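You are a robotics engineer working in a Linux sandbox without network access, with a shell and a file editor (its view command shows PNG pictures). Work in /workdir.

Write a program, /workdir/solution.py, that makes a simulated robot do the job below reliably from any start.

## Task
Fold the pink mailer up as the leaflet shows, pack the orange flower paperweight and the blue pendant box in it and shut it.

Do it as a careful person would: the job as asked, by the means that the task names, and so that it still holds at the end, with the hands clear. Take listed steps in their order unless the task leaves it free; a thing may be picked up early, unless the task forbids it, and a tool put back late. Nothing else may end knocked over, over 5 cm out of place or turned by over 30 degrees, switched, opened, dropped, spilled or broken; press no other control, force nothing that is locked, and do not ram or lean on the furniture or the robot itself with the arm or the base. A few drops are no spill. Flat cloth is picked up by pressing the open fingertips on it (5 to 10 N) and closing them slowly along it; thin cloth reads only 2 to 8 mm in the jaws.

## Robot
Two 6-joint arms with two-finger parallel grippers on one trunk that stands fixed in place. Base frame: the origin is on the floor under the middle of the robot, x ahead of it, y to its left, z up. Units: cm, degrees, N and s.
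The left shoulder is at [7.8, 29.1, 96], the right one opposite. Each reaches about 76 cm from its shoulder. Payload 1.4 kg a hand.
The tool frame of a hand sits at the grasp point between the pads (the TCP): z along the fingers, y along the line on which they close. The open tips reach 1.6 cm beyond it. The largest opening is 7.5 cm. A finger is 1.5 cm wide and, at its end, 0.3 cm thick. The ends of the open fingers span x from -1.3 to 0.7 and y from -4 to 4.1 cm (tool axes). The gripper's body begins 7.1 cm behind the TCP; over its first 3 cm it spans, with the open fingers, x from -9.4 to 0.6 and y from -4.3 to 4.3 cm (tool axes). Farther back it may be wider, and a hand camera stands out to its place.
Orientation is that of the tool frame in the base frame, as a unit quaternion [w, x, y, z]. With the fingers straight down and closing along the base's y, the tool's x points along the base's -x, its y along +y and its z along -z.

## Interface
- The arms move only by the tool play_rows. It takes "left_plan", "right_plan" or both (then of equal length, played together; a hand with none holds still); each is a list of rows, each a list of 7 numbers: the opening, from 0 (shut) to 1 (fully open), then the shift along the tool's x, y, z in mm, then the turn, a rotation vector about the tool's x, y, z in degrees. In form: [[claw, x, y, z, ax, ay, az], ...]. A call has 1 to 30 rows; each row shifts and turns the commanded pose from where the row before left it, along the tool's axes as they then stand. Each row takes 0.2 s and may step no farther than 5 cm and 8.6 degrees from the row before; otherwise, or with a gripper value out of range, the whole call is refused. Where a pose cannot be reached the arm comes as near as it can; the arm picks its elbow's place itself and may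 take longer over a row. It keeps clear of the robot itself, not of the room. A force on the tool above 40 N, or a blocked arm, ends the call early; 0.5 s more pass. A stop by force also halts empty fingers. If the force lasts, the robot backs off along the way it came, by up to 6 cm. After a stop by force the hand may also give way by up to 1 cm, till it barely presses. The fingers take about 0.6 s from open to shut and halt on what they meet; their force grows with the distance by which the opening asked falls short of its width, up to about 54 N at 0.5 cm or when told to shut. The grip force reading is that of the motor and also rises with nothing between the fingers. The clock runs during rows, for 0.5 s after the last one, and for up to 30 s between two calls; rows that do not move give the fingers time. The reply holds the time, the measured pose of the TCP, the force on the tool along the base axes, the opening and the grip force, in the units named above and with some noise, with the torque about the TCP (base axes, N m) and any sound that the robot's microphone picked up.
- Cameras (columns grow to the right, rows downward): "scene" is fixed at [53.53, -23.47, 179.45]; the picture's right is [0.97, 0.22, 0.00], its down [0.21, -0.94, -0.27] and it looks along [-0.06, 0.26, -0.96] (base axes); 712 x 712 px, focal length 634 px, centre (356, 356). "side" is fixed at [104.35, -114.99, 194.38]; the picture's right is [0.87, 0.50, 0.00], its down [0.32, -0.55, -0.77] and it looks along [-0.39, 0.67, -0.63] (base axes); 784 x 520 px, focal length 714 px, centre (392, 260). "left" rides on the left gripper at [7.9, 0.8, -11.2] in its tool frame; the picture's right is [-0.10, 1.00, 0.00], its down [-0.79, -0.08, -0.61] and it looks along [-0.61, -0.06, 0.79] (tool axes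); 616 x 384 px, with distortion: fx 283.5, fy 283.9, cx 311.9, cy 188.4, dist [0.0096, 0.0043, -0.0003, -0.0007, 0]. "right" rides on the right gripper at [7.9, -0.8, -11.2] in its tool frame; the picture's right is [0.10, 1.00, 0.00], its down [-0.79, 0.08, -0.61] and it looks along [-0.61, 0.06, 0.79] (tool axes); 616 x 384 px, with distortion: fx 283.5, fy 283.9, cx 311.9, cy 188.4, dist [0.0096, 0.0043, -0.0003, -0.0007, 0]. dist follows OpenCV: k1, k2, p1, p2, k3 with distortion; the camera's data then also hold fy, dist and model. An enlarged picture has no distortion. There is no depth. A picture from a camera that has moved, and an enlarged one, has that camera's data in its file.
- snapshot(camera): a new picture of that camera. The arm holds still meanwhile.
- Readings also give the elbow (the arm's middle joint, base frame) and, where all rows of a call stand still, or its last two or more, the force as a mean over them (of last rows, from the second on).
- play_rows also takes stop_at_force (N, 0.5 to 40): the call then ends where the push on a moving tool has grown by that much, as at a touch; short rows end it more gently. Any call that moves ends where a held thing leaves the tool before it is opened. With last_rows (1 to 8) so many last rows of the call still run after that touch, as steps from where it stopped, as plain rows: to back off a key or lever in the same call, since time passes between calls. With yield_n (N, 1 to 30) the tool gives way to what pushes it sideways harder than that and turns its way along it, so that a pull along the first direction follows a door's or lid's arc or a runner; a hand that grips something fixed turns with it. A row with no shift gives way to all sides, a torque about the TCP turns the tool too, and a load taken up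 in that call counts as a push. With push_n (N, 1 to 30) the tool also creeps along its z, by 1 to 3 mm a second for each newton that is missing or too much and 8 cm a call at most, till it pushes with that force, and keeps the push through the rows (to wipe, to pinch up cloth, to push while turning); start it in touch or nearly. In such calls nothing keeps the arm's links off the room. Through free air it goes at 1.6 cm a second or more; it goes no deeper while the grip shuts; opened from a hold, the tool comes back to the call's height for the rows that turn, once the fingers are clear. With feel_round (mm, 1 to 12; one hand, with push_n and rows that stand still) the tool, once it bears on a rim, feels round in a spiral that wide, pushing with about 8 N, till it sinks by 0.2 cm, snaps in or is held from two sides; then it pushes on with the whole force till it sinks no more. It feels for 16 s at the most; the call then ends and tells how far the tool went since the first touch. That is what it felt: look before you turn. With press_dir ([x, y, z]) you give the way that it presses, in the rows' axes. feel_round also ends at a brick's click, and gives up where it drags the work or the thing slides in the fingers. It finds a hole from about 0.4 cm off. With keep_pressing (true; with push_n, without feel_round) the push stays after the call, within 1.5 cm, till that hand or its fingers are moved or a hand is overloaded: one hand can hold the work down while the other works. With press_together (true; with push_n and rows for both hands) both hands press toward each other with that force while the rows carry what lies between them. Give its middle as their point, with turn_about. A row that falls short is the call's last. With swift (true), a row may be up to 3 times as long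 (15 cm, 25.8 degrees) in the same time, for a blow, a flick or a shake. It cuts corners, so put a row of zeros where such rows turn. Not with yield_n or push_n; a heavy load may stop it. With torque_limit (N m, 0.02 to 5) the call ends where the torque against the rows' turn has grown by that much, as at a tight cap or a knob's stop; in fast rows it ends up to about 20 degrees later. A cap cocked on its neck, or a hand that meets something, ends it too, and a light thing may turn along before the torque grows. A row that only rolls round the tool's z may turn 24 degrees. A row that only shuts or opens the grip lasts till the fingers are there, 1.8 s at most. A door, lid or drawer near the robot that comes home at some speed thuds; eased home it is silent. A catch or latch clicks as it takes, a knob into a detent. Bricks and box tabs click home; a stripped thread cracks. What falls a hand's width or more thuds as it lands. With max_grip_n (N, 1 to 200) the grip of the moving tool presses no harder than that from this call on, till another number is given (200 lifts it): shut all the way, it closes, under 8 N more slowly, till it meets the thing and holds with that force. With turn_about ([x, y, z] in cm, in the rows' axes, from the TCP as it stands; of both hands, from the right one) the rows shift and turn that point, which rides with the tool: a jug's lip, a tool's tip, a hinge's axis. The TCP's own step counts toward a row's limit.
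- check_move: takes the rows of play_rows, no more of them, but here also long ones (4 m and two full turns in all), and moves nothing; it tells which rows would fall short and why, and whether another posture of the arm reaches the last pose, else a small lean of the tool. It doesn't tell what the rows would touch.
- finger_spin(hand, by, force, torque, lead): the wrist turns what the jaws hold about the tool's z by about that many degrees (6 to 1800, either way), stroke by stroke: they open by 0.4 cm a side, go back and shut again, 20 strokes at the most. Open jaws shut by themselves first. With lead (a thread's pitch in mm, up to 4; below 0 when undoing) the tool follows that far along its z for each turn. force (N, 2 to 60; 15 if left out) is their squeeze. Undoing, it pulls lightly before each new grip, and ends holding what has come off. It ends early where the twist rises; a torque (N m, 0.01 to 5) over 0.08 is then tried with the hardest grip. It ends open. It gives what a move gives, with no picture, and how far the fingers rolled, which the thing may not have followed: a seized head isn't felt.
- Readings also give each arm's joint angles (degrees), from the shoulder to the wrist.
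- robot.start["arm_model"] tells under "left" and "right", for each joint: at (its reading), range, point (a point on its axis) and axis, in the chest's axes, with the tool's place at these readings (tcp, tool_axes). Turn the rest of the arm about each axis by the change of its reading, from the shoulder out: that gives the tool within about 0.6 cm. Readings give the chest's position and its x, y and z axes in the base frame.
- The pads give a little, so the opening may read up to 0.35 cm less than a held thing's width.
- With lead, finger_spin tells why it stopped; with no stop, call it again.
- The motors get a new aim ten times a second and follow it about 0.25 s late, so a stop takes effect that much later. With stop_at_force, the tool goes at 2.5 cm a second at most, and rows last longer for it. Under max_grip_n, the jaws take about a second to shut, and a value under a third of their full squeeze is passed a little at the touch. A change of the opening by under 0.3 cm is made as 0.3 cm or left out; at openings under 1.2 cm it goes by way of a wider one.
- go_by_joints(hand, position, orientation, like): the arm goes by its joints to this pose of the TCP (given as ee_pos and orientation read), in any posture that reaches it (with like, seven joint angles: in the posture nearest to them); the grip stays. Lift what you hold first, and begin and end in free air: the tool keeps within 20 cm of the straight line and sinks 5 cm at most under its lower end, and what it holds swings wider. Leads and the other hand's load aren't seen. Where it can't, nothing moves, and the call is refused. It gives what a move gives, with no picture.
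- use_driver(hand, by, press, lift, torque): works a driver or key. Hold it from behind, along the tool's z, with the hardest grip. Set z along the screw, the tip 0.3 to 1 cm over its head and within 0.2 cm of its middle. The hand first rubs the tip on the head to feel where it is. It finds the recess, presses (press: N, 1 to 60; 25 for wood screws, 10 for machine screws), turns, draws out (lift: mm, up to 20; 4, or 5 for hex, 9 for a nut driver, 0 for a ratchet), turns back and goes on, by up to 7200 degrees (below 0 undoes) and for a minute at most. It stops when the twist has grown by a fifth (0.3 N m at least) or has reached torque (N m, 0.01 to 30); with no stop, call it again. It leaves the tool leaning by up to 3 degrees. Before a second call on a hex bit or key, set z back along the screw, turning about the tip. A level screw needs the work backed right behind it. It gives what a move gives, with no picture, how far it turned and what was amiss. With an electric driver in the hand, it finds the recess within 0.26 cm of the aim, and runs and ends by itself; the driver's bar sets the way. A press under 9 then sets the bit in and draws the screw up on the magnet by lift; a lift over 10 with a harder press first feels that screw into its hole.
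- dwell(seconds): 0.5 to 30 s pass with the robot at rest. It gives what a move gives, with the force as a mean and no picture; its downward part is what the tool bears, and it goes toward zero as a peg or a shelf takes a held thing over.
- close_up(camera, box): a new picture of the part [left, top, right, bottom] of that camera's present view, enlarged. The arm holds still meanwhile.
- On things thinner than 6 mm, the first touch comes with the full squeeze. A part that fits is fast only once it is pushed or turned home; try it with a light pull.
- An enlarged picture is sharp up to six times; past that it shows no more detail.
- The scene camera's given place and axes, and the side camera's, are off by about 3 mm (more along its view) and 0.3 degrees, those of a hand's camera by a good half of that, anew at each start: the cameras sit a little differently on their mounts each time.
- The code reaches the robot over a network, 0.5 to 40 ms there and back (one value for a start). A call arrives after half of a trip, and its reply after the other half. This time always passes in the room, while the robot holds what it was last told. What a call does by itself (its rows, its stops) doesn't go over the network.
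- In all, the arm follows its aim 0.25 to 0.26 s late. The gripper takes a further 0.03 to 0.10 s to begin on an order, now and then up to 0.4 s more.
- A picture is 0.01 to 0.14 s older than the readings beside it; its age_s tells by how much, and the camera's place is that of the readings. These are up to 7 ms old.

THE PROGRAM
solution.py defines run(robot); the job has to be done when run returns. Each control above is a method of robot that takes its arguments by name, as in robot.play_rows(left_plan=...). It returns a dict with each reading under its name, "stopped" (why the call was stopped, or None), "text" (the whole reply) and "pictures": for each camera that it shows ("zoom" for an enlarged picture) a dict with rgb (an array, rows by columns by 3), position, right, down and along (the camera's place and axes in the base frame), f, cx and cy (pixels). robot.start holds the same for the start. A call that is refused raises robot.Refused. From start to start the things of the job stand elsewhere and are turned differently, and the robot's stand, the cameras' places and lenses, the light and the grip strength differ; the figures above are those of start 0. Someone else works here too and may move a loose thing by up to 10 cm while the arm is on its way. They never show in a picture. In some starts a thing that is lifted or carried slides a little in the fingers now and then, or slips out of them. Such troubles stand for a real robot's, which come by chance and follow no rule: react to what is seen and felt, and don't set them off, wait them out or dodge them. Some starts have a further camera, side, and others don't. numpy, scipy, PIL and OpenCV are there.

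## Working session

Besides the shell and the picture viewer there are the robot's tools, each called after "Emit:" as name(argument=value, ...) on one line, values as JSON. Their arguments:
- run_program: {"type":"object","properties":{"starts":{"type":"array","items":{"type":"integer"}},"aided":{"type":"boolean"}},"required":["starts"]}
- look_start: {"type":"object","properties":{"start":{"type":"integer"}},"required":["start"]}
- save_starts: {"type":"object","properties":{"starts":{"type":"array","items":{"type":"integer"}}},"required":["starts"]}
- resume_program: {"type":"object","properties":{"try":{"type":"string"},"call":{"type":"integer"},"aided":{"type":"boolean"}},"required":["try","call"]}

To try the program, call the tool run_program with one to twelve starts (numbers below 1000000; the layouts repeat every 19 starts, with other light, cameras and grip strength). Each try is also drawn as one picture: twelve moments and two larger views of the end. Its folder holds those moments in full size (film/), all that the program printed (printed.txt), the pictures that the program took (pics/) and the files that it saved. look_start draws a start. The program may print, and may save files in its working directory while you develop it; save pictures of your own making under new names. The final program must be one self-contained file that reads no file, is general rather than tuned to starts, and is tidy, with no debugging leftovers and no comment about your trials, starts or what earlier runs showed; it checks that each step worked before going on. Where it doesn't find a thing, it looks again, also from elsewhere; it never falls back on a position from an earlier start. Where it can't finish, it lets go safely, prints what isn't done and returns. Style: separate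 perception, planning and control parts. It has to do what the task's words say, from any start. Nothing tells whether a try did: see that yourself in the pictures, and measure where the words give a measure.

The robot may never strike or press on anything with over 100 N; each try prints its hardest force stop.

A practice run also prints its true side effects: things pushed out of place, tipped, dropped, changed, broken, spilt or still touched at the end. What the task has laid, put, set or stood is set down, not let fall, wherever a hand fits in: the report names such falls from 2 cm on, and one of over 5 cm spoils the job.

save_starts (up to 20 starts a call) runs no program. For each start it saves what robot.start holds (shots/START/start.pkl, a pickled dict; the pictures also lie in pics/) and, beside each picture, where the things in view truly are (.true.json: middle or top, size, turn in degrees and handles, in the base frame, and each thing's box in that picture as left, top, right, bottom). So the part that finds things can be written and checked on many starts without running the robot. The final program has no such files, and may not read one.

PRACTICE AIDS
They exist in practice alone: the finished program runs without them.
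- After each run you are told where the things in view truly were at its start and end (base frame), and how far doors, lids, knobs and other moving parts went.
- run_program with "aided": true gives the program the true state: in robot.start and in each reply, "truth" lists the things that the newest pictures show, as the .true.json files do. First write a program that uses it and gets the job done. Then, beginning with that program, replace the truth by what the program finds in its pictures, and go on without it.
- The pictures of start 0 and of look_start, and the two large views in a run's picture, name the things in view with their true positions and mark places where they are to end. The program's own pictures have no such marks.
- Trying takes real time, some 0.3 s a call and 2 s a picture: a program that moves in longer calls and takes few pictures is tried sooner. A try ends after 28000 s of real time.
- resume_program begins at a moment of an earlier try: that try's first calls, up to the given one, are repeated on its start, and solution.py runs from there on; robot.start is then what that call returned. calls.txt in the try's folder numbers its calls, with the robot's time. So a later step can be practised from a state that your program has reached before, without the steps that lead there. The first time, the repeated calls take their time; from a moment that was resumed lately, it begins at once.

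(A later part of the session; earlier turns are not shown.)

```bash
cd /workdir && wc -l src/*.py && ls runs | tail -15
```

```text
   203 src/a_geom.py
   120 src/b_eyes.py
    96 src/b_model.py
   281 src/b_sight.py
   110 src/b_things.py
   253 src/c_plan.py
   215 src/d_ctrl.py
    15 src/dev1.py
    44 src/dev2.py
    55 src/dev3.py
    95 src/dev4.py
    30 src/e1.py
    23 src/e10.py
     9 src/e11.py
    20 src/e12.py
     9 src/e13.py
    27 src/e14.py
    20 src/e15.py
    10 src/e16.py
    14 src/e17.py
    10 src/e18.py
     8 src/e19.py
    25 src/e2.py
    11 src/e20.py
    11 src/e21.py
     7 src/e22.py
     9 src/e23.py
     7 src/e24.py
     5 src/e25.py
     6 src/e26.py
     4 src/e27.py
     9 src/e28.py
     4 src/e29.py
    18 src/e3.py
    22 src/e30.py
    10 src/e31.py
    28 src/e32.py
    32 src/e33.py
    39 src/e34.py
    46 src/e35.py
    44 src/e36.py
    25 src/e4.py
     7 src/e40.py
     6 src/e41.py
    10 src/e42.py
     4 src/e43.py
     4 src/e44.py
    24 src/e5.py
    16 src/e6.py
     8 src/e7.py
    26 src/e8.py
     6 src/e9.py
   197 src/e_move.py
   130 src/e_order.py
   471 src/e_steps.py
   108 src/extra1.py
   369 src/f_skills.py
   295 src/g_job.py
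    26 src/kin0.py
    46 src/lib0.py
   117 src/lib1.py
   505 src/x_lab.py
  4404 total
103_start81
103_start83
103_start84
104_start88
104_start89
104_start90
104_start91
104_start92
104_start93
104_start94
104_start95
104_start96
104_start97
104_start98
104_start99
```

```bash
cd /workdir && cat src/g_job.py
```

```text
# ============================================================================ the job

SWINGS = (-25, 30)  # outward and inward


class Job:
    """Looks, chooses the next step, has it done, and looks again."""

    def __init__(self, robot):
        self.hands = Hands(robot)
        self.eyes, self.scene = self.hands.eyes, None
        self.board, self.items, self.packed = None, {}, False

    @property
    def mailer(self):
        return self.scene.mailer

    def stages(self):
        return [
            ("find the things", self.get_ready),
            ("free the blank", self.free_blank),
            ("fold up the front wall", lambda: self.work_through(front_wall_step)),
            ("fold up the back wall", lambda: self.work_through(back_wall_step)),
            ("fold in the ears", lambda: self.work_through(ear_step)),
            ("roll in the sides", lambda: self.work_through(lambda folds, tries: side_step(folds, tries, self.hands.locked))),
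            ("pack the paperweight and the pendant box", self.pack),
            ("fold in the lid's wings", lambda: self.work_through(wing_step)),
            ("tuck the lid in", lambda: self.work_through(lid_step)),
        ]

    # ---------------------------------------------------------------- looking

    def level(self, point):
        """The height of what would carry an item at a place."""
        on_board = self.board and self.board.block().distance(np.r_[point[:2], TABLE]) < 0.3
        return TABLE + (BOARD_HEIGHT if on_board else CARD if self.in_tray(point) else 0)

    def in_tray(self, point):
        return (np.abs((point - self.mailer.origin) @ self.mailer.axes)[:2] < [WALL_U, HALF_DEPTH]).all()

    def spot(self, view, name):
        rim = np.array([self.mailer.at(u, v, 5.3) for u, v in product((-7.7, 7.7), (-4.9, 4.9))])
        return find_item(view, name, self.level, rim)

    def note_item(self, item):
        if item and (not self.scene.table or self.scene.table.distance(item.foot) < 0):
            self.items[item.name] = item
            self.scene.things[item.name] = item.block()
            return item
        return None

    def note_loose_things(self, view):
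        """Takes in whatever a view from above shows of the leaflet, the board and the items."""
        if leaflet := find_leaflet(view, self.mailer):
            self.scene.things["leaflet"] = leaflet
        self.board = find_board(view, self.board)
        if self.board:
            self.scene.things["board"] = self.board.block()
        for name in SEATS:
            self.note_item(self.spot(view, name))

    def note_furniture(self, view):
        if leaflet := find_leaflet(view, self.mailer) or self.scene.things.get("leaflet"):
            corner, axes = find_table(view, leaflet, self.mailer.origin)
            self.scene.things.update(leaflet=leaflet, wall=Block((-TABLE_WIDTH - 30, -10, 0), (-TABLE_WIDTH, 80, 120), corner, axes))
            self.scene.table = Block((-TABLE_WIDTH, 0, -99), (0, 60, 99), corner, axes)

    def swing_arms(self, angle):
        """Swings the resting arms about their shoulders, those that have room for it."""
        posture = REST + [angle, 0, 0, 0, 0, 0]
        for hand in SIDE:
            room = self.scene.clearance(arm_balls(hand, posture, FULL_GAP), other=self.hands.arms[OTHER[hand]].balls())
            if angle == 0 or room > 2 and (self.scene.table or angle > 0):
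                with suppress(Stuck):
                    self.hands.travel(self.scene, hand, Pose(*forward(hand, posture), FULL_GAP))

    def views_from_above(self):
        """Views of the whole table, with the arms at rest and then swung either way."""
        for angle in (0, *SWINGS):
            self.swing_arms(angle)
            yield self.eyes.view("scene")

    def views_from_aside(self):
        """Views from the resting hands, tilted up to see the back of the table, and set right by the mailer in them."""
        for hand, tilt in product(("right", "left"), (-22, -8)):
            self.hands.rest(self.scene)
            tip, R = forward(hand, REST)
            with suppress(Stuck):
                self.hands.travel(self.scene, hand, Pose(tip, R @ turn(Y, tilt), FULL_GAP))
            yield aimed(self.eyes.view(hand), self.mailer, 3, (5, 4, 3, 2, 1))

    def views_of(self, points):
        """Ever more views of some places, and then of the whole table."""
        for point in points:
            yield self.eyes.view("scene", point, 16)
            for hand in SIDE:
                plan = plan_viewpoint(self.scene, hand, point, 30)
                if plan.cost < FAIR:
                    with suppress(Stuck):
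                        self.hands.travel(self.scene, hand, plan.poses[0])
                    view = self.eyes.view(hand)
                    self.hands.rest(self.scene)
                    yield view
        yield from self.views_from_above()

    def locate(self, name, near=None):
        """Looks for an item, near a place, on the board and in the mailer, till it is seen."""
        points = [near, self.board and self.board.foot, self.mailer.origin]
        for view in self.views_of(point for point in points if point is not None):
            if self.note_item(self.spot(view, name)):
                self.hands.rest(self.scene)
                return self.items[name]
        self.hands.rest(self.scene)
        raise Stuck(f"the {name} isn't to be seen")

    def survey(self):
        """Finds everything from above, or else from aside."""
        for view in self.views_from_above():
            self.scene.mailer = fit_place(view, search_mailer(view, self.mailer, range(-180, 180, 4)))
            self.note_furniture(view)
            self.note_loose_things(view)
            if self.scene.table and self.board and len(self.items) == len(SEATS) and agreement(view, self.mailer, 0.5)[0] > 0.4:
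                return
        if not self.scene.table:
            leaflet = next(filter(None, (find_leaflet(aside, self.mailer) for aside in self.views_from_aside())), None)
            if not leaflet:
                raise Stuck("the table and the leaflet aren't to be seen")
            self.scene.things["leaflet"] = leaflet
            self.note_furniture(view)

    def calibrate(self):
        """Looks at the flat blank with each hand's camera in several postures, and learns where the hands truly are."""
        for _ in range(3):
            self.hands.rest(self.scene)
            self.scene.mailer = self.find_mailer(self.eyes.view_of(self.mailer))[0]
            shots = [("scene", self.eyes.as_given("scene", self.mailer.at(0, 6), 27))]
            for hand in SIDE:
                for pose in plan_tour(self.scene, hand):
                    with suppress(Stuck):
                        self.hands.travel(self.scene, hand, pose)
                        self.hands.wait(0.5)
                        shots.append((hand, self.eyes.as_given(hand)))
                self.hands.rest(self.scene)
            if self.eyes.in_place(self.mailer) and np.median(self.eyes.calibrate(self.mailer, shots)) > 0.6:
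                self.scene.misreadings = {hand: arm.misreading for hand, arm in self.hands.arms.items()}
                return
        raise Stuck("the hands' cameras don't agree on where the mailer lies")

    def get_ready(self):
        self.scene = Scene(Mailer((40, 0), -90), {})
        self.survey()
        self.calibrate()
        for name in SEATS.keys() - self.items.keys():
            with suppress(Stuck):
                self.locate(name)
        self.look()

    def find_mailer(self, view, other_folds=()):
        """The mailer, folded as thought or else in another way, as a view from above shows it; and that view, or a new one if it has moved."""
        shapes = [self.mailer, self.mailer.folded(dict(other_folds))][:1 + bool(other_folds)]
        likeness = lambda pair: agreement(pair[1], pair[0])[0]
        best = max(((fit_place(view, shape), view) for shape in shapes), key=likeness)
        if likeness(best) > 0.6:
            return best
        whole = self.eyes.view("scene")
        found = [fit_place(whole, search_mailer(whole, shape, range(-100, 101, 4))) for shape in shapes]
        views = [self.eyes.view_of(mailer) for mailer in found]
        return max(best, *((fit_place(again, mailer), again) for mailer, again in zip(found, views)), key=likeness)

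    def look(self, doubtful=()):
        """Takes the arms out of the way and sees how the mailer lies and is folded, and where the items are.

        doubtful gives the panels that have been worked on, with the folds that they have if not those thought.
        """
        self.hands.rest(self.scene)
        mailer, above = self.find_mailer(self.eyes.view_of(self.mailer), doubtful)
        others = [self.eyes.view_of(mailer, hand) for hand in SIDE]
        for angle in SWINGS:
            if any(all(is_covered(view, mailer, panel) for view in (above, *others[2:])) for panel in doubtful):
                self.swing_arms(angle)
                others.append(self.eyes.view_of(mailer))
        self.hands.rest(self.scene)
        self.scene.mailer = fit_mailer(above, others, mailer, doubtful)
        if not self.packed:
            self.note_loose_things(self.eyes.view("scene"))

    # ---------------------------------------------------------------- folding

    def free_blank(self):
        """Slides the blank from under the leaflet's stand, if that rests on it."""
        for _ in range(4):
            if self.scene.things["leaflet"].distance(rim_points(self.mailer, slice(None))[0] + 0.5 * Z).min() > 0.3:
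                return
            self.attempt(Step("pull the blank from under the leaflet", plan_pull_out, "pull_out", {}, None))

    def move_mailer(self, goal):
        """Takes the mailer toward a place, leg by leg, as long as that gets it nearer."""
        setbacks = 0
        while (left := stride(self.mailer.place, goal)) > 2 and setbacks < 3:
            plan = plan_move(self.scene, goal)
            if plan.cost > RISKY:
                return
            (self.hands.drag if plan.hold_poses else self.hands.shift)(self.scene, plan)
            self.scene.mailer = self.mailer.put(plan.end)
            self.look()
            setbacks += stride(self.mailer.place, goal) > left - 1

    def make_room(self, planner, favourite, elsewhere=False):
        """A plan for a step, for which the mailer is first moved if it has to be, or if the step keeps failing where it is."""
        plan = planner(self.scene)
        for again in (False, True):
            if favourite is not None and (plan.cost > (FAIR if again else EASY) or elsewhere and not again):
                self.move_mailer(find_place(self.scene, planner, favourite, elsewhere and not again))
                plan = planner(self.scene)
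        if plan.cost > RISKY:
            raise Stuck("the arms can't get at it")
        return plan

    def attempt(self, step, elsewhere=False):
        try:
            plan = self.make_room(step.planner, step.place, elsewhere)
            getattr(self.hands, step.skill)(self.scene, plan)
        except Stuck as trouble:
            print(f"Trying to {step.name}: {trouble}")
            self.hands.release(self.scene)
            self.look(step.folds)
        else:
            before = {panel: self.mailer.folds[panel] for panel in step.folds}
            self.scene.mailer = self.mailer.folded(step.folds)
            self.look(before)

    def work_through(self, next_step):
        """Takes steps, each chosen by the folds as they are seen, till none is left."""
        tries = Counter()
        while step := next_step(self.mailer.folds, tries):
            if tries[step.name] == 6:
                raise Stuck(f"failed to {step.name}")
            self.hands.failures = tries[step.name]
            self.attempt(step, tries[step.name] in (2, 4))
            tries[step.name] += 1

    # ---------------------------------------------------------------- packing

    def is_packed(self, item):
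        return all(self.in_tray(corner) for corner in item.corners())

    def next_carry(self, loose):
        """The plan that brings an item into the tray, or first to a place from which that is easier."""
        def planner(scene):
            plan = cheapest(plan_packing(scene, item) for item in loose)
            return plan if plan.cost < EASY else cheapest([plan, plan_parking(scene, plan.item)])

        return self.make_room(planner, TRAY_PLACE)

    def pack(self):
        """Carries the items into the tray till both are seen lying in it."""
        places = {name: self.items[name].foot if name in self.items else None for name in SEATS}
        self.hands.failures = 0
        for _ in range(12):
            items = [self.locate(name, place) for name, place in places.items()]
            places = {item.name: item.foot for item in items}
            loose = [item for item in items if not self.is_packed(item)]
            if not loose:
                self.packed = True
                for name in SEATS:
                    del self.scene.things[name]
                return
            try:
                plan = self.next_carry(loose)
                self.hands.carry(self.scene, plan, self.spot)
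                places[plan.item.name] = plan.foot
                del self.scene.things[plan.item.name]
                self.hands.failures = 0
            except Stuck as trouble:
                print(f"Trying to pack: {trouble}")
                self.hands.failures += 1
                self.hands.release(self.scene)
            self.look()
        raise Stuck("failed to pack " + " and ".join(item.name for item in loose))


def run(robot):
    job = Job(robot)
    stages = job.stages()
    for done, (_, stage) in enumerate(stages):
        try:
            stage()
        except Stuck as trouble:
            job.hands.release(job.scene)
            job.hands.rest(job.scene)
            print(f"Stopped: {trouble}. Not done: " + "; ".join(name for name, _ in stages[done:]) + ".")
            return
    print("The mailer is folded, packed and shut.")
```

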